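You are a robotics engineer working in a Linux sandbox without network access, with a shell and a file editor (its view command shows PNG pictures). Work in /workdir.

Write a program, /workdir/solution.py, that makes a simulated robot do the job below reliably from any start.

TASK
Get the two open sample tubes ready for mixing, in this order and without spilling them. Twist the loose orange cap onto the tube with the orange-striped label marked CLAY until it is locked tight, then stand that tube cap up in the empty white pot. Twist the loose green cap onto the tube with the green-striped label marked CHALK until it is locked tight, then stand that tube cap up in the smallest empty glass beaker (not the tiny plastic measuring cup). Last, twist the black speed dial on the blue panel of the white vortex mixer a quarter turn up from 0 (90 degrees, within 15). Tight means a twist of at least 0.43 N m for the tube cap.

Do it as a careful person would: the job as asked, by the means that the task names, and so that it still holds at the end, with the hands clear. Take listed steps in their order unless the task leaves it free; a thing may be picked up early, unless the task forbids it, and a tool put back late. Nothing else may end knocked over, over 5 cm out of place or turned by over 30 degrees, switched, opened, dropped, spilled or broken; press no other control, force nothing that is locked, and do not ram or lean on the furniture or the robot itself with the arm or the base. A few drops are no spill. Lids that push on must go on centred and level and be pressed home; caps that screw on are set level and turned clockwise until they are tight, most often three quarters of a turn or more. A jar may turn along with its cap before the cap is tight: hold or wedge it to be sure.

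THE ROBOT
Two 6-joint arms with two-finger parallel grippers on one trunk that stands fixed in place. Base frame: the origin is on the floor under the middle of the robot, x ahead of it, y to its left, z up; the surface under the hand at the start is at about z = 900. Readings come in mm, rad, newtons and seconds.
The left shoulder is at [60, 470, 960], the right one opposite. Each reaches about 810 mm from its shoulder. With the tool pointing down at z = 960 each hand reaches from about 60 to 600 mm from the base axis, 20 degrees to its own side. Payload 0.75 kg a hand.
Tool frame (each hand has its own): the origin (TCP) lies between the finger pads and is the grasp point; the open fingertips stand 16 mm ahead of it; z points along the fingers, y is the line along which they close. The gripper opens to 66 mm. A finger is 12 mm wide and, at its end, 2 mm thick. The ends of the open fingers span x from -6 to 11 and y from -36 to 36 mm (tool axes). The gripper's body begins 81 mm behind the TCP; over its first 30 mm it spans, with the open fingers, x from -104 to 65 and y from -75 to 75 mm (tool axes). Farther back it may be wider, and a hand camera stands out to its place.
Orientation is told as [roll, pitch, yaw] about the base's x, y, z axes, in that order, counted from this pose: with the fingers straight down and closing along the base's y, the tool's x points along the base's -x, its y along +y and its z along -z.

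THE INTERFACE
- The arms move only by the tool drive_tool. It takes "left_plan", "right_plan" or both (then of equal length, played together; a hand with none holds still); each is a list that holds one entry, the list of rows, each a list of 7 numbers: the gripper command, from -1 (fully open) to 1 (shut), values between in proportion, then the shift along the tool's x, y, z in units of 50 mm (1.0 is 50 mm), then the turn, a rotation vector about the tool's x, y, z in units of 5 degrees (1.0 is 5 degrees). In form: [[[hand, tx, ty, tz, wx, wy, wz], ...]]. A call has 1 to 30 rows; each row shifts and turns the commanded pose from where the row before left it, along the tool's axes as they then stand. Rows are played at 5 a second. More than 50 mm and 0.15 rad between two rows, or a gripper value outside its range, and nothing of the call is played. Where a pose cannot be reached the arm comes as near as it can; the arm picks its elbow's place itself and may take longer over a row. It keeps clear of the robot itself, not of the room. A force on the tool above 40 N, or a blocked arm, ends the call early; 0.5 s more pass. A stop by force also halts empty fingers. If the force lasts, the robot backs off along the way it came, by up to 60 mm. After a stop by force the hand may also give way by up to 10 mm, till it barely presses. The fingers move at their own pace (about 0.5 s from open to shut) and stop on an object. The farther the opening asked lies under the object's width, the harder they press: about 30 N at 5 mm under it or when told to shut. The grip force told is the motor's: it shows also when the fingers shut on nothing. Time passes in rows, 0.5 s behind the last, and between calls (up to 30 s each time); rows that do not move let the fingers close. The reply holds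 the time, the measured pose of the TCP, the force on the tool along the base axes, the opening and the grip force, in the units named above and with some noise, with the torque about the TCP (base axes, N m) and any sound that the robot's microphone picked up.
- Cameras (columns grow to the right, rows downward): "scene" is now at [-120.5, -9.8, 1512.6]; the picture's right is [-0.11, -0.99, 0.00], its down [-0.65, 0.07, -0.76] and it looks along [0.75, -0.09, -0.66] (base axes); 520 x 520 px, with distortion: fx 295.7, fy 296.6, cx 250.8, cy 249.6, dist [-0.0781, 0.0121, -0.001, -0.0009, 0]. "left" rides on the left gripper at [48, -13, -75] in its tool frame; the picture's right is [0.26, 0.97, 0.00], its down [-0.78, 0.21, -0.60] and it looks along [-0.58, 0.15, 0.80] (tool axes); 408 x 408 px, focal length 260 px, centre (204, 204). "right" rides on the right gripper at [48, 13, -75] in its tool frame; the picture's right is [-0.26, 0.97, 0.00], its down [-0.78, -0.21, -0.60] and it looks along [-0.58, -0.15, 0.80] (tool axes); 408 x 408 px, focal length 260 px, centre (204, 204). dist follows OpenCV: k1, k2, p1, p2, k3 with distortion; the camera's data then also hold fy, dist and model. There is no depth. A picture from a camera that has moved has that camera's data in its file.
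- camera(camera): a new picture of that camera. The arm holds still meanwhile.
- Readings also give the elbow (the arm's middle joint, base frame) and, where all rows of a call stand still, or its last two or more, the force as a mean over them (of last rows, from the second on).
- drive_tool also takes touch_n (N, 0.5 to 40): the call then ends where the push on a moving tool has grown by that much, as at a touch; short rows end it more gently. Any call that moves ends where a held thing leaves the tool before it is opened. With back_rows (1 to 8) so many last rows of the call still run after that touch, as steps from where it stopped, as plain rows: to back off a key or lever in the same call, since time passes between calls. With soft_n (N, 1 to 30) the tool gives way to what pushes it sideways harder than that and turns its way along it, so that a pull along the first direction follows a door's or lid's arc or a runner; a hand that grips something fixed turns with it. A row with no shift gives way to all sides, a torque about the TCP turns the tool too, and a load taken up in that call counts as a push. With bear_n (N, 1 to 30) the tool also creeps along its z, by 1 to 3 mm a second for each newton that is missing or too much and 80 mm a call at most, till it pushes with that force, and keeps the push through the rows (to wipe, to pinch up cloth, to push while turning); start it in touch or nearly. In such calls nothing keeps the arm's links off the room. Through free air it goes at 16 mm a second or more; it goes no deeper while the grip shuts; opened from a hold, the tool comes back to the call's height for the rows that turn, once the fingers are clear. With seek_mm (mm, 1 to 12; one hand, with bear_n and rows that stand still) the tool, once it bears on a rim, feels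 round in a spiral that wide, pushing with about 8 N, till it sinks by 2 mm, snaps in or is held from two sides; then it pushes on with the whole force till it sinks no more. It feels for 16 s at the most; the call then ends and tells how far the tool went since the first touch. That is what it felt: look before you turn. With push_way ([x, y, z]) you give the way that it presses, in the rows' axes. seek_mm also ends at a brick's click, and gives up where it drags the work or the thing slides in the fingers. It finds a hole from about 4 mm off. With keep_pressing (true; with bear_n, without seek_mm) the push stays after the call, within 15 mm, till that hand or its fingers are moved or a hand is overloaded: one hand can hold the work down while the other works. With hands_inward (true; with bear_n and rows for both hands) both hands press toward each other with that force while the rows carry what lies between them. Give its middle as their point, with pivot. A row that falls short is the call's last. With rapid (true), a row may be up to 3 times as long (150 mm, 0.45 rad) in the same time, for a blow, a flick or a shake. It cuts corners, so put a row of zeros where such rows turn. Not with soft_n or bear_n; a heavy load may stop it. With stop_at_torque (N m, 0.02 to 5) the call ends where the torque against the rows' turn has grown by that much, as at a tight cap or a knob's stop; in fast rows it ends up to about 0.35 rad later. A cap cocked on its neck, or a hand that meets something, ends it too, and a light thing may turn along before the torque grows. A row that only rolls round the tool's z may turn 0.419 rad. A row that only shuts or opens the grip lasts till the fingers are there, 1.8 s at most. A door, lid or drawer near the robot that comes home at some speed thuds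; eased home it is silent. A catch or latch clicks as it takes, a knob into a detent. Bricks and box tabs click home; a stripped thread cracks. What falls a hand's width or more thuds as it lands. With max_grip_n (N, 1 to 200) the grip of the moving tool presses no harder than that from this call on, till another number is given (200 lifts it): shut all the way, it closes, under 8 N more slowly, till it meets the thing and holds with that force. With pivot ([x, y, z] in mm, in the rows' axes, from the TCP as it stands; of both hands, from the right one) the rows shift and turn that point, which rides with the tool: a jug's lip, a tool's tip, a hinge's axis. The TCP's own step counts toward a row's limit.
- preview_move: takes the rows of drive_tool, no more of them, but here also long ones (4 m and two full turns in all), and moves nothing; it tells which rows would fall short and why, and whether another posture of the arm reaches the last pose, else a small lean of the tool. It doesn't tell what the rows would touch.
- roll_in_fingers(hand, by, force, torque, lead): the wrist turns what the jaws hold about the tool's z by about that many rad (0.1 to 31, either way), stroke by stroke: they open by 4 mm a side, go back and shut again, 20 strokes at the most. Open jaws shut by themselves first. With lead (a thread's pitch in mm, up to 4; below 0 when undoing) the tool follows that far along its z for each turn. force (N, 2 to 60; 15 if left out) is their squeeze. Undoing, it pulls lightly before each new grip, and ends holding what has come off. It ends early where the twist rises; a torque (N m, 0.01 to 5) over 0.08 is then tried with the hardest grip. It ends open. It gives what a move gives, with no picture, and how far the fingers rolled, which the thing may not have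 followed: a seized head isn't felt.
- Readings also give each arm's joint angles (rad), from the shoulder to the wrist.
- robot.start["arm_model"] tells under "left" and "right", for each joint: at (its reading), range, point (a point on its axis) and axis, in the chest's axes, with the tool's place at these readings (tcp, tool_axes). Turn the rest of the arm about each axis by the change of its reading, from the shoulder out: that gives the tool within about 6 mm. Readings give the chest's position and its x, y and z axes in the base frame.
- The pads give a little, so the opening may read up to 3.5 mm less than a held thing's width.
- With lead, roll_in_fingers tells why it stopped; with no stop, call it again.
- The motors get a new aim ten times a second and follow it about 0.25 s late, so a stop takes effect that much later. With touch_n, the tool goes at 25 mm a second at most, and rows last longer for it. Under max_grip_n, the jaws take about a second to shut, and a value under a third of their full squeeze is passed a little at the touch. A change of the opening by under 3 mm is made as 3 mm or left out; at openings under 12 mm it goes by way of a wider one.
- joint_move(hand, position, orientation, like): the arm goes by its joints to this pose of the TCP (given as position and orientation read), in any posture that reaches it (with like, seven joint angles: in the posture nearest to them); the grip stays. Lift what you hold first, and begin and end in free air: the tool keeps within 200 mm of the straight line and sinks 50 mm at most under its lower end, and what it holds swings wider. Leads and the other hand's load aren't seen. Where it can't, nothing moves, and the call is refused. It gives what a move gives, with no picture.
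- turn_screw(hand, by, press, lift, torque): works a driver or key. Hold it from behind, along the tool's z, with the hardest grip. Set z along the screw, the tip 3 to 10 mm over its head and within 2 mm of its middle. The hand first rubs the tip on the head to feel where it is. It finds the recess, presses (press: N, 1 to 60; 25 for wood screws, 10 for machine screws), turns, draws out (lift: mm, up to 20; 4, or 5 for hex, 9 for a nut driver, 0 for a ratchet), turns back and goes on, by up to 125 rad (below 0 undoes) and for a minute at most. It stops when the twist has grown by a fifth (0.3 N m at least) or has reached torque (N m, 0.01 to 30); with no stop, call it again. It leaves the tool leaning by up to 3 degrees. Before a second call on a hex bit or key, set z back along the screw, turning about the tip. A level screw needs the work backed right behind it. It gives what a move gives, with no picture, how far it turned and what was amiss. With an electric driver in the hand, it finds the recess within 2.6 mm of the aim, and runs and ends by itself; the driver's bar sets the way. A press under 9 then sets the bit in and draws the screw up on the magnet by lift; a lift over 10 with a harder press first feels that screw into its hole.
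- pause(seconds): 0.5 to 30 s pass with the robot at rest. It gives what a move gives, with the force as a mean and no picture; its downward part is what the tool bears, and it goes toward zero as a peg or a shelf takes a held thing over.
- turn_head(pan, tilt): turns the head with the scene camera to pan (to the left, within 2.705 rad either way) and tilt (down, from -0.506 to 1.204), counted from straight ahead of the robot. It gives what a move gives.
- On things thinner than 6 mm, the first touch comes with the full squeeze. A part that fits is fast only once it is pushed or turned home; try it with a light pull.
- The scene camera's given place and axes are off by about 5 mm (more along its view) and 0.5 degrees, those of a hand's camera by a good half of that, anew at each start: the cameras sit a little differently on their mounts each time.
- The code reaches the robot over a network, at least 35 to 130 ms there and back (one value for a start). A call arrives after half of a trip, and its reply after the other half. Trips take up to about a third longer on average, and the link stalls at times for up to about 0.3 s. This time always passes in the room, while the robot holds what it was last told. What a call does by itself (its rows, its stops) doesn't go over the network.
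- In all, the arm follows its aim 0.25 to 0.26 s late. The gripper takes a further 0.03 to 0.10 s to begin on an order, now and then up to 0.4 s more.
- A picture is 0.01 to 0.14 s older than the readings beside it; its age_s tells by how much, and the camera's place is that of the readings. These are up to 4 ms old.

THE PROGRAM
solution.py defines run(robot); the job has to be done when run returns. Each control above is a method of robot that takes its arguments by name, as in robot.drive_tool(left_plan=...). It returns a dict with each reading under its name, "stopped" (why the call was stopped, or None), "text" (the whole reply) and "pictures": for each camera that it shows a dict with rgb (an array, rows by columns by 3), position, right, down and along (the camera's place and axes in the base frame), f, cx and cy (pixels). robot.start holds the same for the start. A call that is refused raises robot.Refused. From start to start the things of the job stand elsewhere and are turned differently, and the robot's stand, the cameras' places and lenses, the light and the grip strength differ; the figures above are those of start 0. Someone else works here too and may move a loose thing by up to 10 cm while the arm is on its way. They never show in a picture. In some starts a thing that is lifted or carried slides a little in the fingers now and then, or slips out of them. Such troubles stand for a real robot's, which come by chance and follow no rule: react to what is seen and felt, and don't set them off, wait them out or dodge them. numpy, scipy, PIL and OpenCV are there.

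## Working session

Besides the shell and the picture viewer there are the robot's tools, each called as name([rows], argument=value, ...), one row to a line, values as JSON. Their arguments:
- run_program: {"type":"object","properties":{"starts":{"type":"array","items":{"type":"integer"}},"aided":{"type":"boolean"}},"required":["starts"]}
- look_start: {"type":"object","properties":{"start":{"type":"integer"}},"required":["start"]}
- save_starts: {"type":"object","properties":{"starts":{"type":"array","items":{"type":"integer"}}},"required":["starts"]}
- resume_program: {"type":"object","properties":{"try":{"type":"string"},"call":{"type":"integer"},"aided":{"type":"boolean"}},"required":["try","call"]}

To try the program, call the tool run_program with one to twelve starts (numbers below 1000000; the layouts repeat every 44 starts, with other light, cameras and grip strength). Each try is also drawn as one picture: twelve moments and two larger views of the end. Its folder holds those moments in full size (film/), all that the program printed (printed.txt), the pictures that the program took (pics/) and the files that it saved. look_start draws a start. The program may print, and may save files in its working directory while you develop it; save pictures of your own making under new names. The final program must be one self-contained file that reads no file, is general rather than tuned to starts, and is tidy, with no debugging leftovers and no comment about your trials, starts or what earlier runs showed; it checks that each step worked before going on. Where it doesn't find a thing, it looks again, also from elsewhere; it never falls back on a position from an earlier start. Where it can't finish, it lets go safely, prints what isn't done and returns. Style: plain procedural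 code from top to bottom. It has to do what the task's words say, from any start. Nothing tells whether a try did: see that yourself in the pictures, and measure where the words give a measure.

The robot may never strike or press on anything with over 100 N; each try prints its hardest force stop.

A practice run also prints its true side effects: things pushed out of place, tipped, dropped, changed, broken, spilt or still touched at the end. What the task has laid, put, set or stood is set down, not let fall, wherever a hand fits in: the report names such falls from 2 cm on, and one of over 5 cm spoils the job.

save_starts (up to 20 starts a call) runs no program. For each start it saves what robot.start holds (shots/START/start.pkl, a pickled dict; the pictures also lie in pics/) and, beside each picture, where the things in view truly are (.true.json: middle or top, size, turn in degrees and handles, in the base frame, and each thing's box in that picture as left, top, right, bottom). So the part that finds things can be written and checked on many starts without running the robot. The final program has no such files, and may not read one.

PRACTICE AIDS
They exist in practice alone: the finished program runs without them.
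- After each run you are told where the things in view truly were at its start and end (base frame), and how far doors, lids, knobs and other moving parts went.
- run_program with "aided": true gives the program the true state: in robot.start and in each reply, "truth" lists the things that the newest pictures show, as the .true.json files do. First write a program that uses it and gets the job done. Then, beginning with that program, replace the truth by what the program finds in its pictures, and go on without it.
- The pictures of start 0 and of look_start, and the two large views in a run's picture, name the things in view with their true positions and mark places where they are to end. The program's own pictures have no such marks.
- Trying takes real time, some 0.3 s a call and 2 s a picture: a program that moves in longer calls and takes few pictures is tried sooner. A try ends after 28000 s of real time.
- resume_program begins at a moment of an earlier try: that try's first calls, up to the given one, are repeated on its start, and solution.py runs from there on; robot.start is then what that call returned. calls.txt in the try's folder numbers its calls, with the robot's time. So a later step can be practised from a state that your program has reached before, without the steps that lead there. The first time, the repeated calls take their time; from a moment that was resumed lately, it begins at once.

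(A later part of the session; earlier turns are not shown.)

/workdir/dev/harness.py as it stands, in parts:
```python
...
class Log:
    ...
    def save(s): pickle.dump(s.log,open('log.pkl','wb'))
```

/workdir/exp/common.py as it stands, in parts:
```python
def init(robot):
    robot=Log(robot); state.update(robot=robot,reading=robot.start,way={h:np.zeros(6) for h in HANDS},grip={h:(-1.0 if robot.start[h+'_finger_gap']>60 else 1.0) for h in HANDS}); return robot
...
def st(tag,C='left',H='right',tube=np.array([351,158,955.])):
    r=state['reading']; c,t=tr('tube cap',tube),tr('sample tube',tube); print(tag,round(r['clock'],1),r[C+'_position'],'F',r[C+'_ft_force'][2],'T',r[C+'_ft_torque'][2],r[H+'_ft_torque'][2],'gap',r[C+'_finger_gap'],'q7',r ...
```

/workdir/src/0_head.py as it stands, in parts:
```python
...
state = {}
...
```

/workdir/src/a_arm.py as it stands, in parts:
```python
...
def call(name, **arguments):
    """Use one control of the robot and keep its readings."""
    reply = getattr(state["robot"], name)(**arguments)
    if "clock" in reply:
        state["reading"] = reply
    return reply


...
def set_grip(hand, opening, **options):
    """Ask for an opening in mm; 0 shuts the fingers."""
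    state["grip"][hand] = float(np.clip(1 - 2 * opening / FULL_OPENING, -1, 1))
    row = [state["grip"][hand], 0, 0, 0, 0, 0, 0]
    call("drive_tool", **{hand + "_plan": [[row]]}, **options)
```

```bash
cd /workdir; cat src/0_head.py src/a_arm.py; cat exp/common.py; cat tools/mk.sh; cat dev/harness.py
```

```text
"""Cap two sample tubes, stand them in the pot and the beaker, and set the mixer's dial."""
import warnings

import cv2
import numpy as np
from scipy.optimize import least_squares
from scipy.spatial.transform import Rotation

warnings.filterwarnings("ignore", message="Gimbal lock")

# The robot (mm, rad).
HANDS = ("left", "right")
SHOULDER = {"left": np.array([60.0, 470, 960]), "right": np.array([60.0, -470, 960])}
UPPER_ARM, FOREARM, HAND_LENGTH, ELBOW_BEND = 305.85, 300.0, 199.7, 0.196
JOINT_LOW = np.array([-3.0, -1.75, 0.1, -3.0, -1.78, -3.0])
JOINT_HIGH = np.array([3.0, 1.2, 3.0, 3.0, 2.17, 3.0])
JOINT_DEADBAND = np.array([0.0008, 0.0012, 0.0015, 0.003, 0.003, 0.004])
TOOL_DOWN = np.diag([-1.0, 1.0, -1.0])
FULL_OPENING = 66.0
UP = np.array([0.0, 0.0, 1.0])

state = {}


class Trouble(Exception):
    """A step didn't work as meant."""

# ---------------------------------------------------------------- arm geometry

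def turn(axis, angle):
    """Rotation matrix about a unit axis."""
    return Rotation.from_rotvec(np.multiply(axis, angle)).as_matrix()


def turn_y(angle):
    c, s = np.cos(angle), np.sin(angle)
    return np.array([[c, 0, s], [0, 1, 0], [-s, 0, c]])


def turn_z(angle):
    c, s = np.cos(angle), np.sin(angle)
    return np.array([[c, -s, 0], [s, c, 0], [0, 0, 1]])


def rotvec(matrix):
    return Rotation.from_matrix(matrix).as_rotvec()


def unit(v):
    return v / np.linalg.norm(v, axis=-1, keepdims=True)


def at_height(point, z):
    return np.array([point[0], point[1], z], float)


def tool_axes(heading, dip, roll=0.0):
    """Tool pointing along a heading and dipping under the horizon, its camera underneath."""
    return turn_z(heading) @ turn_y(dip + np.pi / 2) @ turn_z(roll)


def outward(hand, point):
    """Heading from a hand's shoulder to a point."""
    return np.arctan2(point[1] - SHOULDER[hand][1], point[0] - SHOULDER[hand][0])


def span(hand, point):
    """Horizontal distance from a hand's shoulder to a point."""
    return np.hypot(point[1] - SHOULDER[hand][1], point[0] - SHOULDER[hand][0])


def forward(hand, q):
    """TCP, tool axes and elbow for six joint angles."""
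    base = turn_z(q[0])
    elbow = SHOULDER[hand] + (base @ turn_y(q[1] + ELBOW_BEND))[:, 2] * UPPER_ARM
    forearm = base @ turn_y(q[1] + q[2])
    axes = forearm @ turn_z(q[3]) @ turn_y(q[4]) @ turn_z(q[5])
    return elbow + forearm[:, 2] * FOREARM + axes[:, 2] * HAND_LENGTH, axes, elbow


def inverse(hand, point, axes, near=None):
    """Joint angles for a pose (elbow up, wrist nearest to `near`); None if out of reach."""
    wrist = point - axes[:, 2] * HAND_LENGTH - SHOULDER[hand]
    cosine = (wrist @ wrist - UPPER_ARM ** 2 - FOREARM ** 2) / (2 * UPPER_ARM * FOREARM)
    if abs(cosine) > 0.992:
        return None
    bend = np.arccos(cosine)
    heading = np.arctan2(wrist[1], wrist[0])
    lean = (np.arctan2(np.hypot(wrist[0], wrist[1]), wrist[2])
            - np.arctan2(FOREARM * np.sin(bend), UPPER_ARM + FOREARM * cosine))
    local = (turn_z(heading) @ turn_y(lean + bend)).T @ axes
    pitch, twist = np.arccos(np.clip(local[2, 2], -1, 1)), np.arctan2(local[1, 2], local[0, 2])
    if abs(twist - (0.0 if near is None else near[3])) > np.pi / 2:
        pitch, twist = -pitch, twist - np.pi * np.sign(twist)
    rest = (turn_z(twist) @ turn_y(pitch)).T @ local
    q = np.array([heading, lean - ELBOW_BEND, bend + ELBOW_BEND,
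                  twist, pitch, np.arctan2(rest[1, 0], rest[0, 0])])
    return q if np.all((q > JOINT_LOW) & (q < JOINT_HIGH)) else None


def give(q):
    """How far each soft joint sags under gravity, and how far friction makes it trail."""
    angles = np.cumsum([q[1], q[2], q[4]]) + [ELBOW_BEND, 0, 0]
    load = np.sin(angles) @ [0.61, 0.60, 0.20]
    sag = np.array([0, 0.026 * load, 0.006, 0, 0.004 * np.sin(angles[2]), 0])
    drag = np.array([0.0025, 0.004 + 0.0135 * load, 0.006, 0.0025, 0.0035, 0.0025])
    return sag, drag


# ---------------------------------------------------------------- moving

def call(name, **arguments):
    """Use one control of the robot and keep its readings."""
    reply = getattr(state["robot"], name)(**arguments)
    if "clock" in reply:
        state["reading"] = reply
    return reply


def pose(hand):
    reading = state["reading"]
    angles = Rotation.from_euler("xyz", reading[hand + "_orientation"])
    return np.array(reading[hand + "_position"]), angles.as_matrix() @ TOOL_DOWN


def joints(hand):
    q = np.delete(state["reading"][hand + "_joint angles"], 2)
    return q * [-1, 1, 1, -1, 1, -1] if hand == "left" else q


def gap(hand):
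    return state["reading"][hand + "_finger_gap"]


def rows_between(hand, start, end):
    """The rows that take the commanded pose from start to end."""
    shift, spin = end[0] - start[0], rotvec(start[1].T @ end[1])
    count = int(max(np.linalg.norm(shift) / 48, np.linalg.norm(spin) / 0.145)) + 1
    rows = []
    for k in range(count):
        axes = start[1] @ turn(spin, k / count)
        step = np.r_[axes.T @ shift / 50, np.degrees(spin) / 5] / count
        rows.append([state["grip"][hand]] + step.tolist())
    return rows


def follow(hand, poses, **options):
    """Drive through poses, a row each, leading every joint by its sag and its friction."""
    q = inverse(hand, *pose(hand), joints(hand))
    q = joints(hand) if q is None else q
    way = state["way"][hand].copy()
    sag, drag = give(q)
    aim = forward(hand, q - sag + drag * way)
    rows, ways = [], []
    for point, axes in poses:
        goal = inverse(hand, point, axes, q)
        if goal is None:
            raise Trouble(f"the {hand} arm can't reach {np.round(point)}")
        moving = abs(goal - q) > JOINT_DEADBAND
        way = np.where(moving, np.sign(goal - q), way)
        q = np.where(moving, goal, q)
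        sag, drag = give(q)
        last, aim = aim, forward(hand, q - sag + drag * way)
        new = rows_between(hand, last, aim)
        rows += new
        ways += [way] * len(new)
    for k in range(0, len(rows), 30):
        reply = call("drive_tool", **{hand + "_plan": [rows[k:k + 30]]}, **options)
        if reply["stopped"]:
            slacken(hand)
            return reply["stopped"]
        state["way"][hand] = ways[min(k + 29, len(rows) - 1)]
    return None


def slacken(hand):
    """Note that the robot has made the measured pose its commanded one."""
    sag, drag = give(joints(hand))
    state["way"][hand] = np.clip(sag / drag, -1, 1)


def line(start, end, step=30.0, spin_step=0.11):
    """Poses along a straight line, easing into the last one."""
    spin = rotvec(end[1] @ start[1].T)
    count = max(np.linalg.norm(end[0] - start[0]) / step, np.linalg.norm(spin) / spin_step)
    shares = np.arange(1, int(count) + 2) / (int(count) + 1)
    if count > 0.6:
        shares = np.r_[shares[:-1], 1 - 0.3 * shares[0], 1]
    return [(start[0] + (end[0] - start[0]) * s, turn(spin, s) @ start[1]) for s in shares]


def move(hand, point, axes=None, within=1.5, step=30.0):
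    """Go straight to a pose and correct until the readings lie near enough to it."""
    axes = pose(hand)[1] if axes is None else axes
    for attempt in range(5):
        here = pose(hand)
        off = np.linalg.norm(point - here[0])
        askew = np.linalg.norm(rotvec(axes @ here[1].T))
        if off < within and askew < 0.008 + 0.004 * within:
            break
        stopped = follow(hand, line(here, (point, axes), step))
        if stopped:
            raise Trouble(f"the {hand} hand was stopped: {stopped}")


def swing(hand, point, axes):
    """Go by the joints to a pose in free air."""
    q, before = inverse(hand, point, axes), joints(hand)
    if q is None:
        raise Trouble(f"the {hand} arm can't reach {np.round(point)}")
    way = np.sign(q - before)
    sag, drag = give(q)
    aim, aim_axes, _ = forward(hand, q - sag + drag * way)
    like = np.insert(q * [-1, 1, 1, -1, 1, -1] if hand == "left" else q, 2, 0.0)
    call("joint_move", hand=hand, position=aim.tolist(), like=like.tolist(),
         orientation=Rotation.from_matrix(aim_axes @ TOOL_DOWN).as_euler("xyz").tolist())
    state["way"][hand] = way


def set_grip(hand, opening, **options):
    """Ask for an opening in mm; 0 shuts the fingers."""
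    state["grip"][hand] = float(np.clip(1 - 2 * opening / FULL_OPENING, -1, 1))
    row = [state["grip"][hand], 0, 0, 0, 0, 0, 0]
    call("drive_tool", **{hand + "_plan": [[row]]}, **options)
def init(robot):
    robot=Log(robot); state.update(robot=robot,reading=robot.start,way={h:np.zeros(6) for h in HANDS},grip={h:(-1.0 if robot.start[h+'_finger_gap']>60 else 1.0) for h in HANDS}); return robot
def show(h,tag=''):
    r=state['reading']; print(tag,round(r['clock'],1),h[0],r[h+'_position'],r[h+'_orientation'],r[h+'_ft_force'],r[h+'_ft_torque'],r[h+'_finger_gap'],r[h+'_finger_force'],r['stopped'] or '')
def tr(name,near):
    T=[t for t in state['reading']['truth'] if t['name']==name]
    if not T: return dict(centre=[0,0,0],yaw=0,tilt=0)
    return min(T,key=lambda t:np.linalg.norm(np.array(t['centre'][:2])-near[:2]))
def ts(t): return f"{t['centre']} yaw {t['yaw']} tilt {t['tilt']}"
def extra(r):
    return [l for l in r['text'].split('\n') if not l.startswith(('left_','right_','chest','head','clock'))]
def st(tag,C='left',H='right',tube=np.array([351,158,955.])):
    r=state['reading']; c,t=tr('tube cap',tube),tr('sample tube',tube); print(tag,round(r['clock'],1),r[C+'_position'],'F',r[C+'_ft_force'][2],'T',r[C+'_ft_torque'][2],r[H+'_ft_torque'][2],'gap',r[C+'_finger_gap'],'q7',r[C+'_joint angles'][6],'|',[int(v) for v in c['centre']],c['yaw'],c['tilt'],[int(v) for v in t['centre']],t['yaw'],t['tilt'],*[e[:250] for e in extra(r) if 'joints allow' not in e])
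#!/bin/bash
# mk.sh exp.py : experiment build (library parts + experiment); mk.sh : plain build
cd /workdir
if [ -n "$1" ]; then (for f in src/[0-9a-y]_*.py; do cat $f; echo; done; echo "import sys; sys.path.insert(0,'/workdir/dev'); from harness import *"; cat $1) > solution.py
else (for f in src/[0-9a-z]_*.py; do cat $f; [ $f != src/z_run.py ] && echo && echo; done) > solution.py; fi
python3 -m py_compile solution.py && echo built
import pickle, numpy as np
np.set_printoptions(suppress=True,linewidth=170,precision=2)
class Log:
    def __init__(s,robot): s.r=robot; s.log=[('start',{},robot.start)]; s.start=robot.start; s.Refused=robot.Refused
    def __getattr__(s,n):
        def f(**k):
            r=getattr(s.r,n)(**k); s.log.append((n,k,r)); return r
        return f
    def save(s): pickle.dump(s.log,open('log.pkl','wb'))
```

```bash
cd /workdir; cat exp/e1.py; echo ------; cat exp/e2.py; echo -----; ls runs/014_start12; cat runs/014_start12/printed.txt | cut -c1-260 | tail -50
```

```text
def init(robot):
    robot=Log(robot); state.update(robot=robot,reading=robot.start,way={h:np.zeros(6) for h in HANDS},grip={h:(-1.0 if robot.start[h+'_finger_gap']>60 else 1.0) for h in HANDS}); return robot
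def show(h,tag=''):
    r=state['reading']; print(tag,round(r['clock'],1),h[0],r[h+'_position'],r[h+'_orientation'],r[h+'_ft_force'],r[h+'_ft_torque'],r[h+'_finger_gap'],r[h+'_finger_force'],r['stopped'] or '')
def tr(name,near):
    T=[t for t in state['reading']['truth'] if t['name']==name]
    if not T: return dict(centre=[0,0,0],yaw=0,tilt=0)
    return min(T,key=lambda t:np.linalg.norm(np.array(t['centre'][:2])-near[:2]))
def ts(t): return f"{t['centre']} yaw {t['yaw']} tilt {t['tilt']}"
def extra(r):
    return [l for l in r['text'].split('\n') if not l.startswith(('left_','right_','chest','head','clock'))]
def run(robot):
    robot=init(robot)
    try:
        C,H='left','right'
        swing('left',np.array([300,400,1150.]),tool_axes(-0.3,np.pi/2)); swing('right',np.array([300,-400,1150.]),tool_axes(0.3,np.pi/2))
        call('camera',camera='scene'); call('pause',seconds=0.5)
        cap=np.array([350,70,906.]); tube=np.array([359,153,955.])
        A=tool_axes(outward(C,cap),np.pi/2)
        n=len(robot.log)
        move(C,at_height(cap,1070),A); show(C,len(robot.log)-n)
        move(C,at_height(cap,950),A,within=1); show(C,len(robot.log)-n); call('camera',camera=C)
        move(C,at_height(cap,919),A,within=1,step=10); show(C,len(robot.log)-n); call('camera',camera=C)
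        set_grip(C,0); show(C); call('camera',camera=C); call('pause',seconds=.5); print(ts(tr('tube cap',cap)))
        move(C,at_height(cap,1060),A); show(C);  call('camera',camera=C); call('pause',seconds=.5); print(ts(tr('tube cap',cap)))
        move(C,np.array([300,350,1100.]),tool_axes(-0.4,np.pi/2))
        B=tool_axes(outward(H,tube),0.26); g=at_height(tube,962)
        swing(H,g-B[:,2]*110+[0,0,90],B); show(H)
        move(H,g-B[:,2]*70,B); show(H); call('camera',camera=H)
        move(H,g,B,within=1,step=10); show(H); call('camera',camera=H)
        set_grip(H,0); show(H); call('camera',camera=H); print(ts(tr('sample tube',tube)))
        A=tool_axes(outward(C,tube),np.pi/2,-1.5)
        move(C,at_height(tube,1070),A); show(C); call('camera',camera=C)
        move(C,at_height(tube,1040),A); show(C); call('camera',camera=H); call('camera',camera=C); call('camera',camera='scene')
        for k in range(3):
            call('camera',camera=C); call('pause',seconds=0.5)
            c,t=tr('tube cap',tube),tr('sample tube',tube); print(ts(c),ts(t))
            move(C,pose(C)[0]+at_height(t['centre'],1021)-c['centre'],A,within=0.7); show(C)
        call('camera',camera=H); call('camera',camera=C); call('pause',seconds=0.5); print('CALL',len(robot.log)-1)
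        c,t=tr('tube cap',tube),tr('sample tube',tube); print(ts(c),ts(t))
    finally: robot.save()
------
def init(robot):
    robot=Log(robot); state.update(robot=robot,reading=robot.start,way={h:np.zeros(6) for h in HANDS},grip={h:(-1.0 if robot.start[h+'_finger_gap']>60 else 1.0) for h in HANDS}); return robot
def show(h,tag=''):
    r=state['reading']; print(tag,round(r['clock'],1),h[0],r[h+'_position'],r[h+'_orientation'],r[h+'_ft_force'],r[h+'_ft_torque'],r[h+'_finger_gap'],r[h+'_finger_force'],r['stopped'] or '')
def tr(name,near):
    T=[t for t in state['reading']['truth'] if t['name']==name]
    if not T: return dict(centre=[0,0,0],yaw=0,tilt=0)
    return min(T,key=lambda t:np.linalg.norm(np.array(t['centre'][:2])-near[:2]))
def ts(t): return f"{t['centre']} yaw {t['yaw']} tilt {t['tilt']}"
def extra(r):
    return [l for l in r['text'].split('\n') if not l.startswith(('left_','right_','chest','head','clock'))]
def st(tag,C='left',H='right',tube=np.array([351,158,955.])):
    r=state['reading']; c,t=tr('tube cap',tube),tr('sample tube',tube); print(tag,round(r['clock'],1),r[C+'_position'],'F',r[C+'_ft_force'][2],'T',r[C+'_ft_torque'][2],r[H+'_ft_torque'][2],'gap',r[C+'_finger_gap'],'q7',r[C+'_joint angles'][6],'|',[int(v) for v in c['centre']],c['yaw'],c['tilt'],[int(v) for v in t['centre']],t['yaw'],t['tilt'],*[e[:250] for e in extra(r) if 'joints allow' not in e])
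def run(robot):
    robot=init(robot); state['grip']={'left':1.0,'right':1.0}
    try:
        C,H='left','right'
        call('camera',camera=C); call('pause',seconds=.5); st('start')
        set_grip(C,48); st('open')
        call('drive_tool',left_plan=[[[state['grip'][C],0,0,0,0,0,-4.5]]*11]); st('back')
        set_grip(C,0); st('shut')
        for k in range(16):
            r=call('drive_tool',left_plan=[[[1,0,0,0,0,0,1.0]]*3],bear_n=4,stop_at_torque=0.7); st('tw%d'%k)
            if r['stopped']: break
        call('pause',seconds=1); st('pause')
        call('camera',camera=H);call('camera',camera=C)
        r=call('roll_in_fingers',hand=C,by=3,force=30,torque=0.55,lead=3); st('roll')
    finally: robot.save()
-----
calls.txt
film
film.png
log.pkl
pics
printed.txt
solution.py
start 89.7 [343.3, 161.6, 1021.0] F 11.9 T 0.1 0.03 gap 34.5 q7 -2.395 | [346, 159, 1010] 140.0 3 [349, 158, 955] -125.0 3
open 91.5 [343.4, 161.6, 1021.2] F -3.1 T 0.01 0.07 gap 47.4 q7 -2.395 | [347, 159, 1010] 140.0 2 [349, 158, 955] -125.0 2
back 94.3 [336.1, 154.3, 1017.9] F -1.1 T -0.11 -0.09 gap 48.3 q7 1.892 | [355, 160, 1011] -167.0 5 [356, 155, 956] -125.0 5
shut 95.9 [342.7, 159.3, 1017.9] F 6.0 T -0.03 0.04 gap 32.1 q7 1.911 | [348, 164, 1010] -136.0 6 [349, 159, 956] -124.0 6
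tw0 97.1 [342.8, 158.9, 1017.7] F 12.3 T 0.06 0.03 gap 32.1 q7 1.66 | [349, 163, 1011] -151.0 5 [350, 158, 956] -124.0 5
tw1 98.3 [342.8, 160.0, 1017.1] F 9.8 T 0.04 0.01 gap 32.1 q7 1.4 | [350, 162, 1010] -166.0 4 [351, 158, 956] -124.0 4
tw2 99.5 [343.3, 160.4, 1016.7] F 12.8 T 0.11 0.03 gap 32.1 q7 1.14 | [352, 160, 1010] 180.0 4 [351, 157, 955] -124.0 3
tw3 100.6 [343.5, 161.2, 1016.4] F 5.7 T 0.12 -0.01 gap 32.1 q7 0.876 | [353, 159, 1010] 165.0 3 [352, 157, 955] -125.0 3
tw4 101.8 [344.9, 162.1, 1016.2] F 12.4 T 0.32 -0.14 gap 32.1 q7 0.651 | [354, 158, 1010] 152.0 2 [353, 156, 955] -124.0 2
tw5 103.0 [345.1, 163.1, 1015.8] F 8.9 T 0.43 -0.41 gap 32.1 q7 0.38 | [354, 157, 1009] 137.0 1 [354, 156, 955] -124.0 1
tw6 104.1 [346.1, 164.1, 1015.6] F 6.0 T 0.61 -0.36 gap 32.1 q7 0.124 | [353, 156, 1009] 122.0 0 [354, 155, 955] -122.0 1
tw7 105.3 [347.0, 164.3, 1015.2] F 12.6 T 0.14 0.0 gap 32.1 q7 -0.169 | [352, 155, 1009] 105.0 2 [353, 155, 955] -122.0 1
tw8 106.4 [347.6, 164.9, 1015.3] F 10.8 T 0.1 -0.05 gap 32.1 q7 -0.431 | [351, 154, 1009] 90.0 2 [353, 155, 955] -122.0 2
tw9 107.6 [348.1, 165.2, 1015.3] F 13.6 T 0.11 -0.08 gap 32.1 q7 -0.691 | [349, 154, 1009] 76.0 3 [352, 155, 955] -122.0 3
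tw10 108.7 [348.3, 165.3, 1015.4] F 6.2 T 0.14 -0.07 gap 32.1 q7 -0.956 | [347, 154, 1009] 61.0 4 [351, 156, 956] -121.0 4
tw11 109.9 [349.7, 164.6, 1015.2] F 18.5 T 0.14 -0.05 gap 32.1 q7 -1.215 | [346, 155, 1008] 46.0 5 [350, 156, 956] -121.0 4
tw12 111.0 [348.8, 164.5, 1015.6] F 7.5 T 0.1 -0.05 gap 32.1 q7 -1.477 | [344, 156, 1008] 31.0 5 [349, 157, 956] -121.0 5
tw13 112.2 [349.3, 163.2, 1015.2] F 19.3 T 0.12 -0.07 gap 31.8 q7 -1.742 | [343, 156, 1008] 16.0 6 [348, 157, 956] -121.0 5
tw14 113.4 [348.3, 162.7, 1015.0] F 6.8 T 0.11 -0.1 gap 31.8 q7 -2.0 | [341, 158, 1008] 1.0 6 [346, 158, 956] -121.0 6
tw15 114.6 [346.9, 161.5, 1015.2] F 6.1 T 0.12 -0.11 gap 31.8 q7 -2.264 | [339, 159, 1008] -14.0 7 [345, 159, 956] -120.0 6
pause 116.1 [346.9, 161.5, 1015.1] F 5.6 T 0.16 -0.02 gap 31.8 q7 -2.267 | [339, 159, 1008] -15.0 6 [345, 159, 956] -120.0 6
roll 159.9 [346.1, 163.2, 1037.1] F -7.2 T 0.01 -0.03 gap 66.0 q7 -3.058 | [349, 157, 1008] -23.0 2 [351, 157, 955] -120.0 2 stopped: the force on the tool changed by as much as was asked; the commanded pose is now the measured one fingers rolled: 0.087 stroke
```

```bash
cd /workdir; cat dev/kin.py dev/mock.py tools/pics.py tools/mont.py; ls shots/0 shots/0/pics; cat shots/0/pics/*scene*.true.json | head -c 5000
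```

```text
import numpy as np, pickle
from scipy.spatial.transform import Rotation as Rot
import warnings; warnings.filterwarnings('ignore')
R0=np.diag([-1.,1,-1])
SH={'left':np.array([60,470,960.]),'right':np.array([60,-470,960.])}
L1,L2,L3=305.85,300.0,199.7
def rot(ax,a): return Rot.from_euler(ax,a).as_matrix()
def pose(r,h): return np.array(r[h+'_position']), Rot.from_euler('xyz',r[h+'_orientation']).as_matrix()@R0
def toolR(az,pitch,roll=0): return rot('z',az)@rot('y',pitch-np.pi/2)@R0@rot('z',roll)
def eul(R): return [float(v) for v in Rot.from_matrix(R@R0).as_euler('xyz')]
def radial(h,p): return np.arctan2(p[1]-SH[h][1],p[0]-SH[h][0])
def fk(h,q):
    s=-1 if h=='left' else 1
    A=rot('z',s*q[0]); e=SH[h]+A@rot('y',q[1]+0.196)@[0,0,L1]
    B=A@rot('y',q[1]+q[3]); w=e+B@[0,0,L2]
    R=B@rot('z',s*q[4])@rot('y',q[5])@rot('z',s*q[6])
    return w+R@[0,0,L3],R,e,w
def ik(h,p,R,flip=False):
    s=-1 if h=='left' else 1
    w=np.array(p)-R[:,2]*L3-SH[h]; az=np.arctan2(w[1],w[0]); rr=np.hypot(w[0],w[1]); d=np.linalg.norm(w)
    c=(d*d-L1*L1-L2*L2)/(2*L1*L2)
    if abs(c)>1: return None
    b=np.arccos(c); a=np.arctan2(rr,w[2])-np.arctan2(L2*np.sin(b),L1+L2*c)
    M=(rot('z',az)@rot('y',a+b)).T@R
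    q6=np.arccos(np.clip(M[2,2],-1,1)); q5=np.arctan2(M[1,2],M[0,2])
    if (abs(q5)>np.pi/2)!=flip: q5-=np.pi*np.sign(q5); q6=-q6
    N=(rot('z',q5)@rot('y',q6)).T@M; q7=np.arctan2(N[1,0],N[0,0])
    return np.array([s*az,a-0.196,0,b+0.196,s*q5,q6,s*q7])
class Log:
    def __init__(s,robot): s.r=robot; s.log=[('start',{},robot.start)]; s.start=robot.start; s.last=robot.start; s.Refused=robot.Refused
    def __getattr__(s,n):
        def f(**k):
            r=getattr(s.r,n)(**k); s.log.append((n,k,r))
            if 'clock' in r: s.last=r
            return r
        return f
    def save(s): pickle.dump(s.log,open('log.pkl','wb'))
def show(r,h,tag=''):
    print(tag,round(r['clock'],1),r[h+'_position'],r[h+'_orientation'],r[h+'_ft_force'],r[h+'_ft_torque'],r[h+'_finger_gap'],r[h+'_finger_force'],r['stopped'] or '')
def jm(robot,h,p,R):
    q=ik(h,p,R)
    return robot.joint_move(hand=h,position=[float(v) for v in p],orientation=eul(R),like=[float(v) for v in q])
def project(c,P):
    P=np.asarray(P,float)-c['position']
    z=P@c['along']; x=P@c['right']/z; y=P@c['down']/z
    if 'dist' in c:
        k1,k2,p1,p2,k3=c['dist']; r2=x*x+y*y; g=1+k1*r2+k2*r2*r2+k3*r2**3
        x,y=x*g+2*p1*x*y+p2*(r2+2*x*x),y*g+p1*(r2+2*y*y)+2*p2*x*y
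    return np.stack([c['cx']+c['f']*x,c['cy']+c.get('fy',c['f'])*y],-1)
class Arm:
    def __init__(s,robot,h): s.r=robot; s.h=h; s.g=-1; s.cmd=None; s.data=[]
    def pose(s): return pose(s.r.last,s.h)
    def jump(s,p,R):
        r=jm(s.r,s.h,p,R); s.cmd=(np.array(p,float),R); s.rec(); return r
    def rec(s): s.data.append((s.cmd[0].copy(),s.cmd[1].copy(),s.r.last))
    def rows(s,p,R,step=30,ang=0.12):
        p0,Ra=s.cmd; w=Rot.from_matrix(Ra.T@R).as_rotvec(); d=np.array(p)-p0
        n=max(1,int(np.ceil(max(np.linalg.norm(d)/step,np.linalg.norm(w)/ang)))); out=[]
        for i in range(n):
            Ri=Ra@Rot.from_rotvec(w*i/n).as_matrix()
            out.append([float(s.g)]+[float(v) for v in np.r_[Ri.T@d/n/50,np.degrees(w/n)/5]])
        return out
    def raw(s,p,R,step=30,ang=0.12,**k):
        rows=s.rows(p,R,step,ang)
        for i in range(0,len(rows),30):
            r=s.r.drive_tool(**{s.h+'_plan':[rows[i:i+30]]},**k)
            if r['stopped']: print('STOP',r['stopped']); break
        s.cmd=(np.array(p,float),R); s.rec(); return r
    def go(s,p,R,tol=1.5,n=4,**k):
        p=np.array(p,float)
        for i in range(n):
            P,RR=s.pose(); e=p-P; w=Rot.from_matrix(R@RR.T).as_rotvec()
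            if np.linalg.norm(e)<tol and np.linalg.norm(w)<0.012: break
            r=s.raw(s.cmd[0]+e,Rot.from_rotvec(w).as_matrix()@s.cmd[1],**k)
        return s.r.last
    def grip(s,g,**k):
        s.g=g; return s.r.drive_tool(**{s.h+'_plan':[[[g,0,0,0,0,0,0]]]},**k)
    def pic(s,tag=''):
        r=s.r.camera(camera=s.h); r['tag']=tag; return r['pictures'][s.h]
def jac(h,q):
    p,R=fk(h,q)[:2]; J=np.zeros((6,7))
    for j in (0,1,3,4,5,6):
        d=np.zeros(7);d[j]=1e-5; p2,R2=fk(h,q+d)[:2]
        J[:3,j]=(p2-p)/1e-5/1000; J[3:,j]=Rot.from_matrix(R2@R.T).as_rotvec()/1e-5
    return J
import sys,pickle,runpy,copy,numpy as np
from scipy.spatial.transform import Rotation as Rot
class Refused(Exception): pass
class Mock:
    Refused=Refused
    def __init__(s,G,start):
        s.G=G; s.start=pickle.load(open(f'/workdir/shots/{start}/start.pkl','rb')); s.r=dict(s.start); s.t=0
        s.r['truth']=[dict(name=n,centre=c,yaw=0,tilt=0) for n,c in (('tube cap',[350,70,1021]),('sample tube',[359,153,955]))]
        s.q={};s.cmd={}
        for h in('left','right'):
            q=np.delete(s.r[h+'_joint angles'],2); s.q[h]=q*[-1,1,1,-1,1,-1] if h=='left' else q
            s.cmd[h]=G['forward'](h,s.q[h]-G['give'](s.q[h])[0])[:2]
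    def setq(s,h):
        qc=s.G['inverse'](h,*s.cmd[h],s.q[h])
        if qc is None: print('MOCK: unreachable command',h,s.cmd[h][0]); return
        sag,drag=s.G['give'](qc); s.q[h]=np.clip(s.q[h],qc+sag-drag,qc+sag+drag)
    def reply(s):
        r=dict(s.r); r['clock']=s.t; r['stopped']=None; r['text']=''
        for h,q in s.q.items():
            p,R,_=s.G['forward'](h,q); r[h+'_position']=p.round(1).tolist(); r[h+'_orientation']=Rot.from_matrix(R@np.diag([-1.,1,-1])).as_euler('xyz').round(3).tolist()
            r[h+'_joint angles']=np.insert(q*[-1,1,1,-1,1,-1] if h=='left' else q,2,0).tolist()
        return r
    def drive_tool(s,left_plan=None,right_plan=None,**k):
        for h,pl in(('left',left_plan),('right',right_plan)):
            if pl:
                assert 1<=len(pl[0])<=30
                for row in pl[0]:
                    assert np.linalg.norm(row[1:4])<=1 and np.radians(5*np.linalg.norm(row[4:]))<=(0.15 if any(row[1:6]) else .419),row
                    p,R=s.cmd[h]; s.cmd[h]=(p+R@np.array(row[1:4])*50,R@Rot.from_rotvec(np.radians(np.array(row[4:])*5)).as_matrix()); s.setq(h); s.t+=.2
                    s.r[h+'_finger_gap']=33*(1-row[0])
        s.t+=.5; return s.reply()
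    def joint_move(s,hand,position,orientation,like=None):
        s.cmd[hand]=(np.array(position),Rot.from_euler('xyz',orientation).as_matrix()@np.diag([-1.,1,-1]))
        q=np.delete(like,2); s.q[hand]=q*[-1,1,1,-1,1,-1] if hand=='left' else q; s.setq(hand); s.t+=2; return s.reply()
    def __getattr__(s,n): return lambda **k:s.reply()
if __name__=='__main__':
    import os; os.chdir('/workdir/tmp'); sys.path.insert(0,'/workdir'); import solution
    solution.run(Mock(vars(solution),int(sys.argv[1])))
import sys,pickle,cv2,numpy as np
# pics.py run cols scale idx...   (hand pictures upright); idx = log index, or negative picture count
L=pickle.load(open(sys.argv[1]+'/log.pkl','rb')); cols=int(sys.argv[2]); sc=float(sys.argv[3])
P=[(i,k['camera'],r['pictures'][k['camera']]['rgb']) for i,(n,k,r) in enumerate(L) if n=='camera']
if len(sys.argv)==4: print([(i,c[0]) for i,c,_ in P]); sys.exit()
sel=[]
for a in sys.argv[4:]:
    if ':' in a: lo,hi=[int(x) if x else None for x in a.split(':')]; sel+=P[lo:hi] if (lo or 0)<0 else [p for p in P if (lo or 0)<=p[0]<=(hi or 1e9)]
    else: sel+=[P[int(a)]] if int(a)<0 else [p for p in P if p[0]==int(a)]
ims=[]
for i,c,im in sel:
    im=im[::-1,::-1,::-1] if c!='scene' else im[60:468,56:464,::-1]
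    im=cv2.resize(im,None,fx=sc,fy=sc,interpolation=cv2.INTER_CUBIC if sc>1 else cv2.INTER_AREA); cv2.putText(im,f'{i} {c}',(3,14),0,0.5,(0,0,255),1); ims.append(im)
while len(ims)%cols: ims.append(ims[0]*0)
cv2.imwrite('/workdir/tmp/a.png',np.vstack([np.hstack(ims[i:i+cols]) for i in range(0,len(ims),cols)]))
import sys,cv2,numpy as np
# usage: mont.py out scale cols [crop x0,y0,x1,y1|-] files...
out,sc,cols,crop=sys.argv[1],float(sys.argv[2]),int(sys.argv[3]),sys.argv[4]
ims=[]
for f in sys.argv[5:]:
    im=cv2.imread(f)
    if crop!='-':
        x0,y0,x1,y1=map(int,crop.split(',')); im=im[y0:y1,x0:x1]
    im=cv2.resize(im,None,fx=sc,fy=sc,interpolation=cv2.INTER_CUBIC if sc>=1 else cv2.INTER_AREA)
    p=f.split('/')
    cv2.putText(im,(p[-3][-14:]+'/' if len(p)>2 else '')+p[-1][:-4],(3,12),0,0.42,(0,0,255),1)
    ims.append(im)
h=max(i.shape[0] for i in ims);w=max(i.shape[1] for i in ims)
rows=(len(ims)+cols-1)//cols
M=np.zeros((rows*h,cols*w,3),np.uint8)
for k,i in enumerate(ims): M[k//cols*h:k//cols*h+i.shape[0],k%cols*w:k%cols*w+i.shape[1]]=i
cv2.imwrite(out,M)
shots/0:
pics
start.pkl

shots/0/pics:
000_left.json
000_left.png
000_left.true.json
000_right.json
000_right.png
000_right.true.json
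000_scene.json
000_scene.png
000_scene.true.json
{"time_s": 0.0, "things": [{"name": "sample tube", "centre": [493.0, -131.0, 955.0], "size": [30.0, 28.0, 110.0], "yaw": -156.0, "tilt": 0, "foot_top_z": [900.0, 1010.0], "box": [265, 236, 276, 271]}, {"name": "rod pot", "centre": [605.0, -74.0, 945.0], "size": [64.0, 61.0, 90.0], "yaw": -44.0, "tilt": 0, "foot_top_z": [900.0, 990.0], "box": [236, 217, 257, 252]}, {"name": "sample tube", "centre": [461.0, -23.0, 955.0], "size": [30.0, 28.0, 110.0], "yaw": 69.0, "tilt": 0, "foot_top_z": [900.0, 1010.0], "box": [227, 247, 238, 283]}, {"name": "small beaker", "centre": [681.0, 67.0, 936.0], "size": [55.0, 54.0, 71.0], "yaw": -46.0, "tilt": 0, "foot_top_z": [900.0, 971.0], "box": [194, 212, 211, 238]}, {"name": "vortex speed dial", "centre": [593.0, 158.0, 953.0], "handles": [[592.0, 158.0, 953.0]], "moves": "turns", "axis": [0.81, 0.0, -0.59], "pivot": [600.0, 158.0, 948.0], "now": 0.0, "shut_open": [0.0, 180.0], "box": [166, 236, 176, 246]}, {"name": "tube cap", "centre": [341.0, -490.0, 993.0], "size": [36.0, 36.0, 12.0], "yaw": -110.0, "tilt": 0, "foot_top_z": [987.0, 999.0], "box": [412, 266, 429, 279]}, {"name": "tube cap", "centre": [350.0, 70.0, 906.0], "size": [36.0, 36.0, 12.0], "yaw": -90.0, "tilt": 0, "foot_top_z": [900.0, 912.0], "box": [193, 306, 208, 320]}, {"name": "sample tube", "centre": [341.0, -490.0, 948.0], "size": [30.0, 28.0, 96.0], "yaw": -110.0, "tilt": 0, "foot_top_z": [900.0, 996.0], "box": [403, 275, 424, 300]}, {"name": "syringe tip cap", "centre": [390.0, -672.0, 908.0], "size": [12.0, 12.0, 16.0], "yaw": -90.0, "tilt": 0, "foot_top_z": [900.0, 916.0]}, {"name": "steel nut", "centre": [369.0, -590.0, 902.0], "size": [12.0, 11.0, 5.0], "yaw": -75.0, "tilt": 0, "foot_top_z": [900.0, 905.0]}, {"name":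 "tube cap", "centre": [350.0, -90.0, 906.0], "size": [36.0, 36.0, 12.0], "yaw": -90.0, "tilt": 0, "foot_top_z": [900.0, 912.0], "box": [256, 300, 270, 314]}, {"name": "run key", "centre": [514.0, -579.0, 945.0], "handles": [[513.0, -579.0, 947.0]], "moves": "slides", "axis": [0.31, 0.0, -0.95], "now": -0.0, "shut_open": [0.0, 2.0], "box": [408, 239, 416, 244]}, {"name": "glass beaker", "centre": [408.0, -437.0, 945.0], "size": [74.0, 72.0, 89.0], "yaw": -115.0, "tilt": 0, "foot_top_z": [900.0, 989.0], "box": [368, 249, 405, 289]}, {"name": "stop key", "centre": [514.0, -555.0, 945.0], "handles": [[513.0, -555.0, 947.0]], "moves": "slides", "axis": [0.31, 0.0, -0.95], "now": -0.0, "shut_open": [0.0, 2.0], "box": [401, 239, 409, 245]}, {"name": "volume key", "centre": [514.0, -531.0, 945.0], "handles": [[513.0, -531.0, 947.0]], "moves": "slides", "axis": [0.31, 0.0, -0.95], "now": -0.0, "shut_open": [0.0, 2.0], "box": [394, 240, 402, 245]}, {"name": "rate key", "centre": [514.0, -507.0, 945.0], "handles": [[513.0, -507.0, 947.0]], "moves": "slides", "axis": [0.31, 0.0, -0.95], "now": -0.0, "shut_open": [0.0, 2.0], "box": [386, 240, 394, 246]}]}
```

```bash
cd /workdir; python3 - <<'E'
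import pickle
L=pickle.load(open('runs/014_start12/log.pkl','rb'))
for i,(n,k,r) in enumerate(L):
    if 'text' in r:
        ex=[l for l in r['text'].split('\n') if not l.startswith(('left_','right_','chest','head','clock'))]
        if ex: print(i,n,[e[:400] for e in ex], [x for x in r if x not in L[2][2]])
print(L[10][2]['text'])
print(L[10][2].keys())
E
cat runs/014_start12/calls.txt | tail -30 | cut -c1-200
```

```text
0 start ["left joints allow a turn about the tool's z of: [0.524, -5.411]"] ["left joints allow a turn about the tool's z of", 'arm_model']
1 camera ['taken'] ['taken']
3 drive_tool ["left joints allow a turn about the tool's z of: [0.524, -5.411]"] ["left joints allow a turn about the tool's z of"]
4 drive_tool ["left joints allow a turn about the tool's z of: [4.887, -1.047]"] ["left joints allow a turn about the tool's z of"]
5 drive_tool ["left joints allow a turn about the tool's z of: [4.887, -1.047]"] ["left joints allow a turn about the tool's z of"]
6 drive_tool ["left joints allow a turn about the tool's z of: [4.712, -1.396]"] ["left joints allow a turn about the tool's z of"]
7 drive_tool ["left joints allow a turn about the tool's z of: [4.363, -1.571]"] ["left joints allow a turn about the tool's z of"]
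8 drive_tool ["left joints allow a turn about the tool's z of: [4.189, -1.92]"] ["left joints allow a turn about the tool's z of"]
9 drive_tool ["left joints allow a turn about the tool's z of: [3.84, -2.094]"] ["left joints allow a turn about the tool's z of"]
10 drive_tool ["left joints allow a turn about the tool's z of: [3.665, -2.443]"] ["left joints allow a turn about the tool's z of"]
11 drive_tool ["left joints allow a turn about the tool's z of: [3.316, -2.618]"] ["left joints allow a turn about the tool's z of"]
12 drive_tool ["left joints allow a turn about the tool's z of: [3.142, -2.967]"] ["left joints allow a turn about the tool's z of"]
13 drive_tool ["left joints allow a turn about the tool's z of: [2.793, -3.142]"] ["left joints allow a turn about the tool's z of"]
14 drive_tool ["left joints allow a turn about the tool's z of: [2.618, -3.491]"] ["left joints allow a turn about the tool's z of"]
15 drive_tool ["left joints allow a turn about the tool's z of: [2.269, -3.665]"] ["left joints allow a turn about the tool's z of"]
16 drive_tool ["left joints allow a turn about the tool's z of: [2.094, -4.014]"] ["left joints allow a turn about the tool's z of"]
17 drive_tool ["left joints allow a turn about the tool's z of: [1.745, -4.189]"] ["left joints allow a turn about the tool's z of"]
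18 drive_tool ["left joints allow a turn about the tool's z of: [1.571, -4.538]"] ["left joints allow a turn about the tool's z of"]
19 drive_tool ["left joints allow a turn about the tool's z of: [1.222, -4.712]"] ["left joints allow a turn about the tool's z of"]
20 drive_tool ["left joints allow a turn about the tool's z of: [1.047, -5.061]"] ["left joints allow a turn about the tool's z of"]
21 drive_tool ["left joints allow a turn about the tool's z of: [0.698, -5.236]"] ["left joints allow a turn about the tool's z of"]
23 camera ['taken'] ['taken']
24 camera ['taken'] ['taken']
25 roll_in_fingers ['stopped: the force on the tool changed by as much as was asked; the commanded pose is now the measured one', 'fingers rolled: 0.087', 'strokes: 2'] ['fingers rolled', 'strokes']
clock: 101.8
left_position: [344.9, 162.1, 1016.2]
left_orientation: [-0.031, -0.037, -0.169]
left_ft_force: [3.0, -3.6, 12.4]
left_ft_torque: [-0.07, 0.26, 0.32]
left_finger_gap: 32.1
left_finger_force: 30.4
left_joint angles: [0.822, 0.176, 0.0, 1.492, 0.003, 1.426, 0.651]
left_elbow: [135.9, 388.1, 1245.0]
right_position: [363.3, 153.2, 959.3]
right_orientation: [-0.042, -1.307, 1.162]
right_ft_force: [1.8, 0.4, 3.0]
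right_ft_torque: [-0.02, -0.02, -0.14]
right_finger_gap: 24.0
right_finger_force: 29.5
right_joint angles: [1.117, 0.688, 0.0, 1.379, -0.009, -0.23, -0.003]
right_elbow: [164.1, -256.9, 1154.0]
left joints allow a turn about the tool's z of: [3.665, -2.443]
chest position: [0.1, 0.0, 960.0]
chest axes: [[1.0, 0.0, 0.0002], [0.0, 1.0, 0.0], [-0.0002, 0.0, 1.0]]
head pan, tilt: [0.134, 0.813]
dict_keys(['stopped', 'text', 'clock', 'left_position', 'left_orientation', 'left_ft_force', 'left_ft_torque', 'left_finger_gap', 'left_finger_force', 'left_joint angles', 'left_elbow', 'right_position', 'right_orientation', 'right_ft_force', 'right_ft_torque', 'right_finger_gap', 'right_finger_force', 'right_joint angles', 'right_elbow', "left joints allow a turn about the tool's z of", 'chest position', 'chest axes', 'head pan, tilt', 'truth', 'pictures'])
76 83.9 s drive_tool
77 85.1 s drive_tool
78 86.2 s drive_tool
79 87.4 s drive_tool
80 88.6 s drive_tool
81 88.6 s camera
82 89.7 s pause
83 91.5 s drive_tool
84 94.3 s drive_tool
85 95.9 s drive_tool
86 97.1 s drive_tool
87 98.3 s drive_tool
88 99.5 s drive_tool
89 100.6 s drive_tool
90 101.8 s drive_tool
91 103.0 s drive_tool
92 104.1 s drive_tool
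93 105.3 s drive_tool
94 106.4 s drive_tool
95 107.6 s drive_tool
96 108.7 s drive_tool
97 109.9 s drive_tool
98 111.0 s drive_tool
99 112.2 s drive_tool
100 113.4 s drive_tool
101 114.6 s drive_tool
102 116.1 s pause
103 116.2 s camera
104 116.2 s camera
105 159.9 s roll_in_fingers
```

View /workdir/runs/014_start12/film.png

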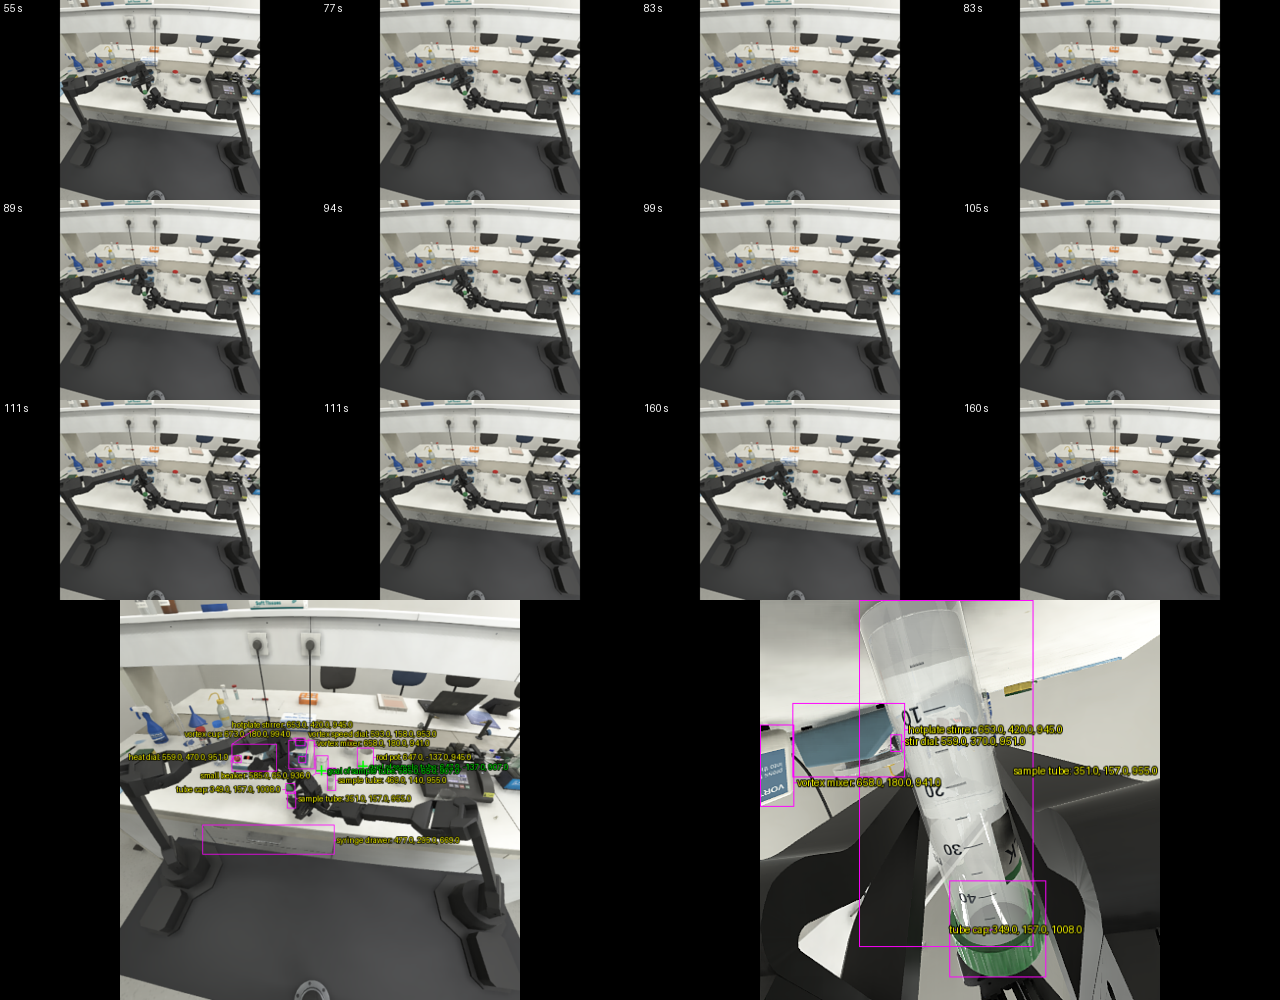

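```bash
cd /workdir; python3 tools/pics.py runs/012_start12 1 1; python3 tools/pics.py runs/013_start12 1 1; python3 tools/pics.py runs/014_start12 1 1;  python3 tools/pics.py runs/012_start12 2 1.6 -2: ; cp tmp/a.png tmp/b.png;  python3 tools/pics.py runs/014_start12 2 1.6 -2:; python3 -c "
import cv2,numpy as np
cv2.imwrite('tmp/a.png',np.vstack([cv2.imread('tmp/b.png'),cv2.imread('tmp/a.png')]))"
```

```text
[(3, 's'), (14, 'l'), (17, 'l'), (19, 'l'), (22, 'l'), (29, 'r'), (31, 'r'), (33, 'r'), (36, 'l'), (39, 'r'), (40, 'l'), (41, 's'), (42, 'l'), (49, 'l'), (56, 'l'), (63, 'r'), (64, 'l')]
[(1, 'l'), (5, 'r'), (20, 'r'), (21, 'l')]
[(1, 'l'), (23, 'r'), (24, 'l')]
```

View /workdir/tmp/a.png

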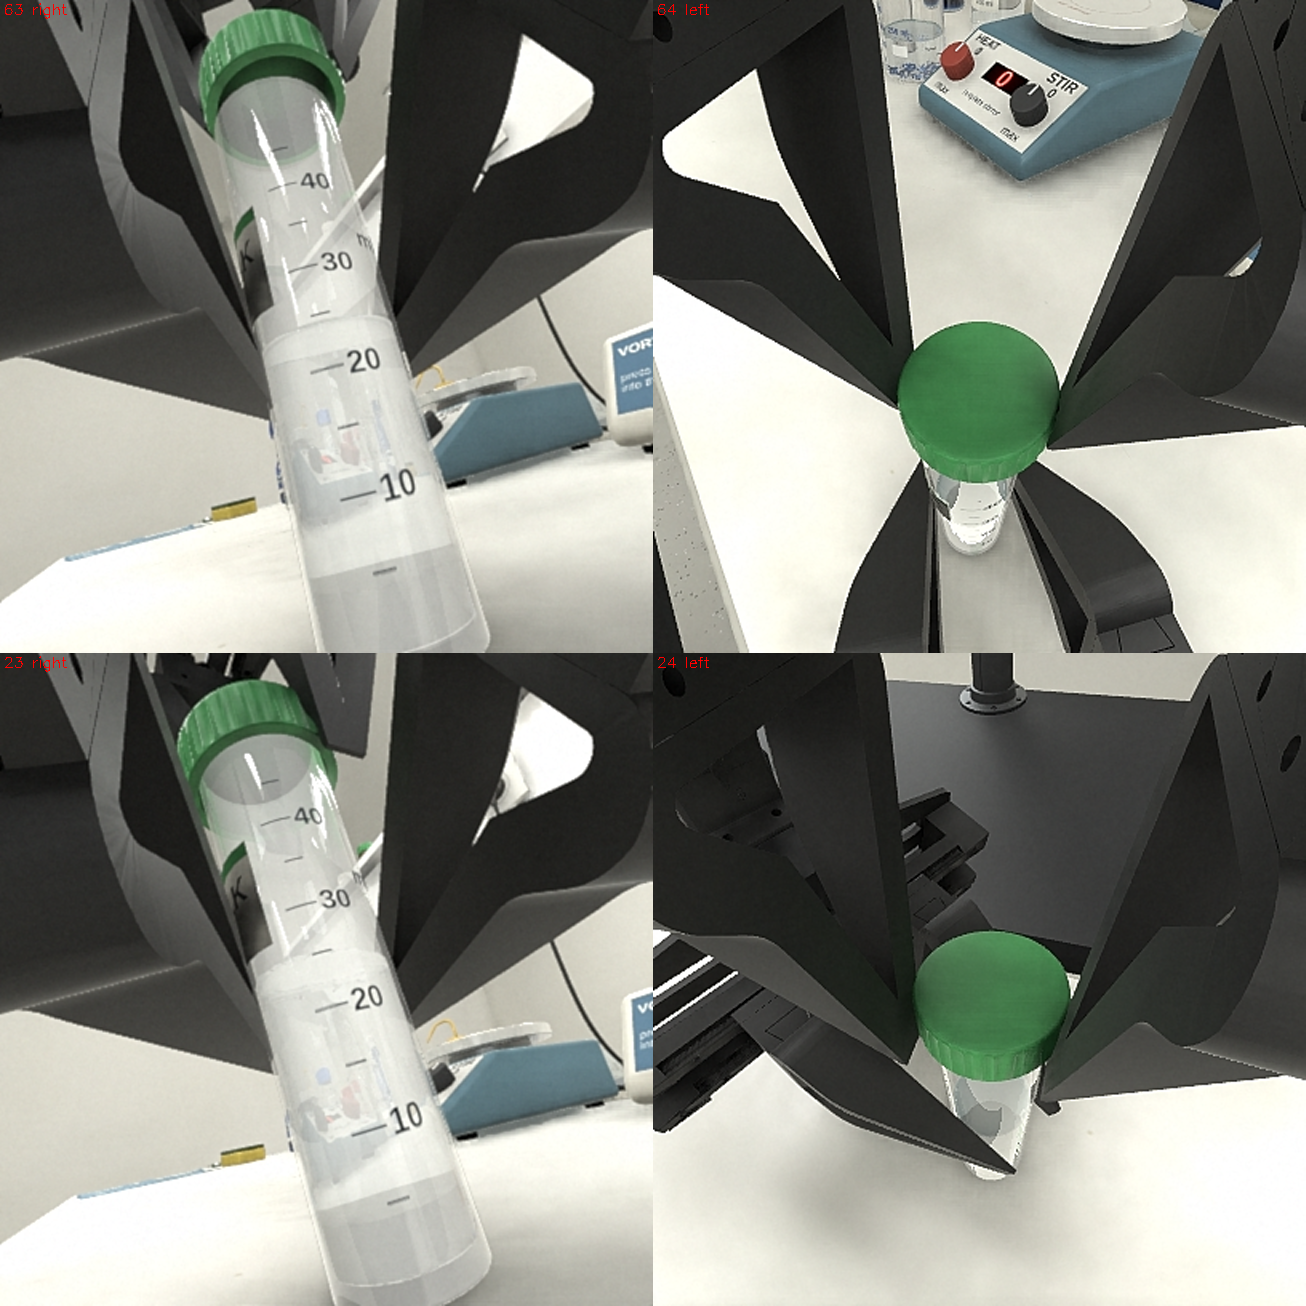

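```bash
cd /workdir; cat exp/common.py - > exp/e3.py <<'E'
def run(robot):
    robot=init(robot); state['grip']={'left':1.0,'right':1.0}
    try:
        C,H='left','right'
        call('camera',camera=C); call('pause',seconds=.5); st('start')
        for s in range(4):
            set_grip(C,60); st('open')
            call('drive_tool',left_plan=[[[state['grip'][C],0,0,0,0,0,-2.0]]*10]); st('back')
            set_grip(C,0); st('shut')
            for k in range(10):
                r=call('drive_tool',left_plan=[[[1,0,0,0,0,0,1.0]]*2]); st('tw%d'%k)
                if r['stopped']: break
            if abs(r['left_ft_torque'][2])>0.4: break
        call('pause',seconds=1); st('pause')
        call('camera',camera=H);call('camera',camera=C)
    finally: robot.save()
E
tools/mk.sh exp/e3.py
```

```text
built
```

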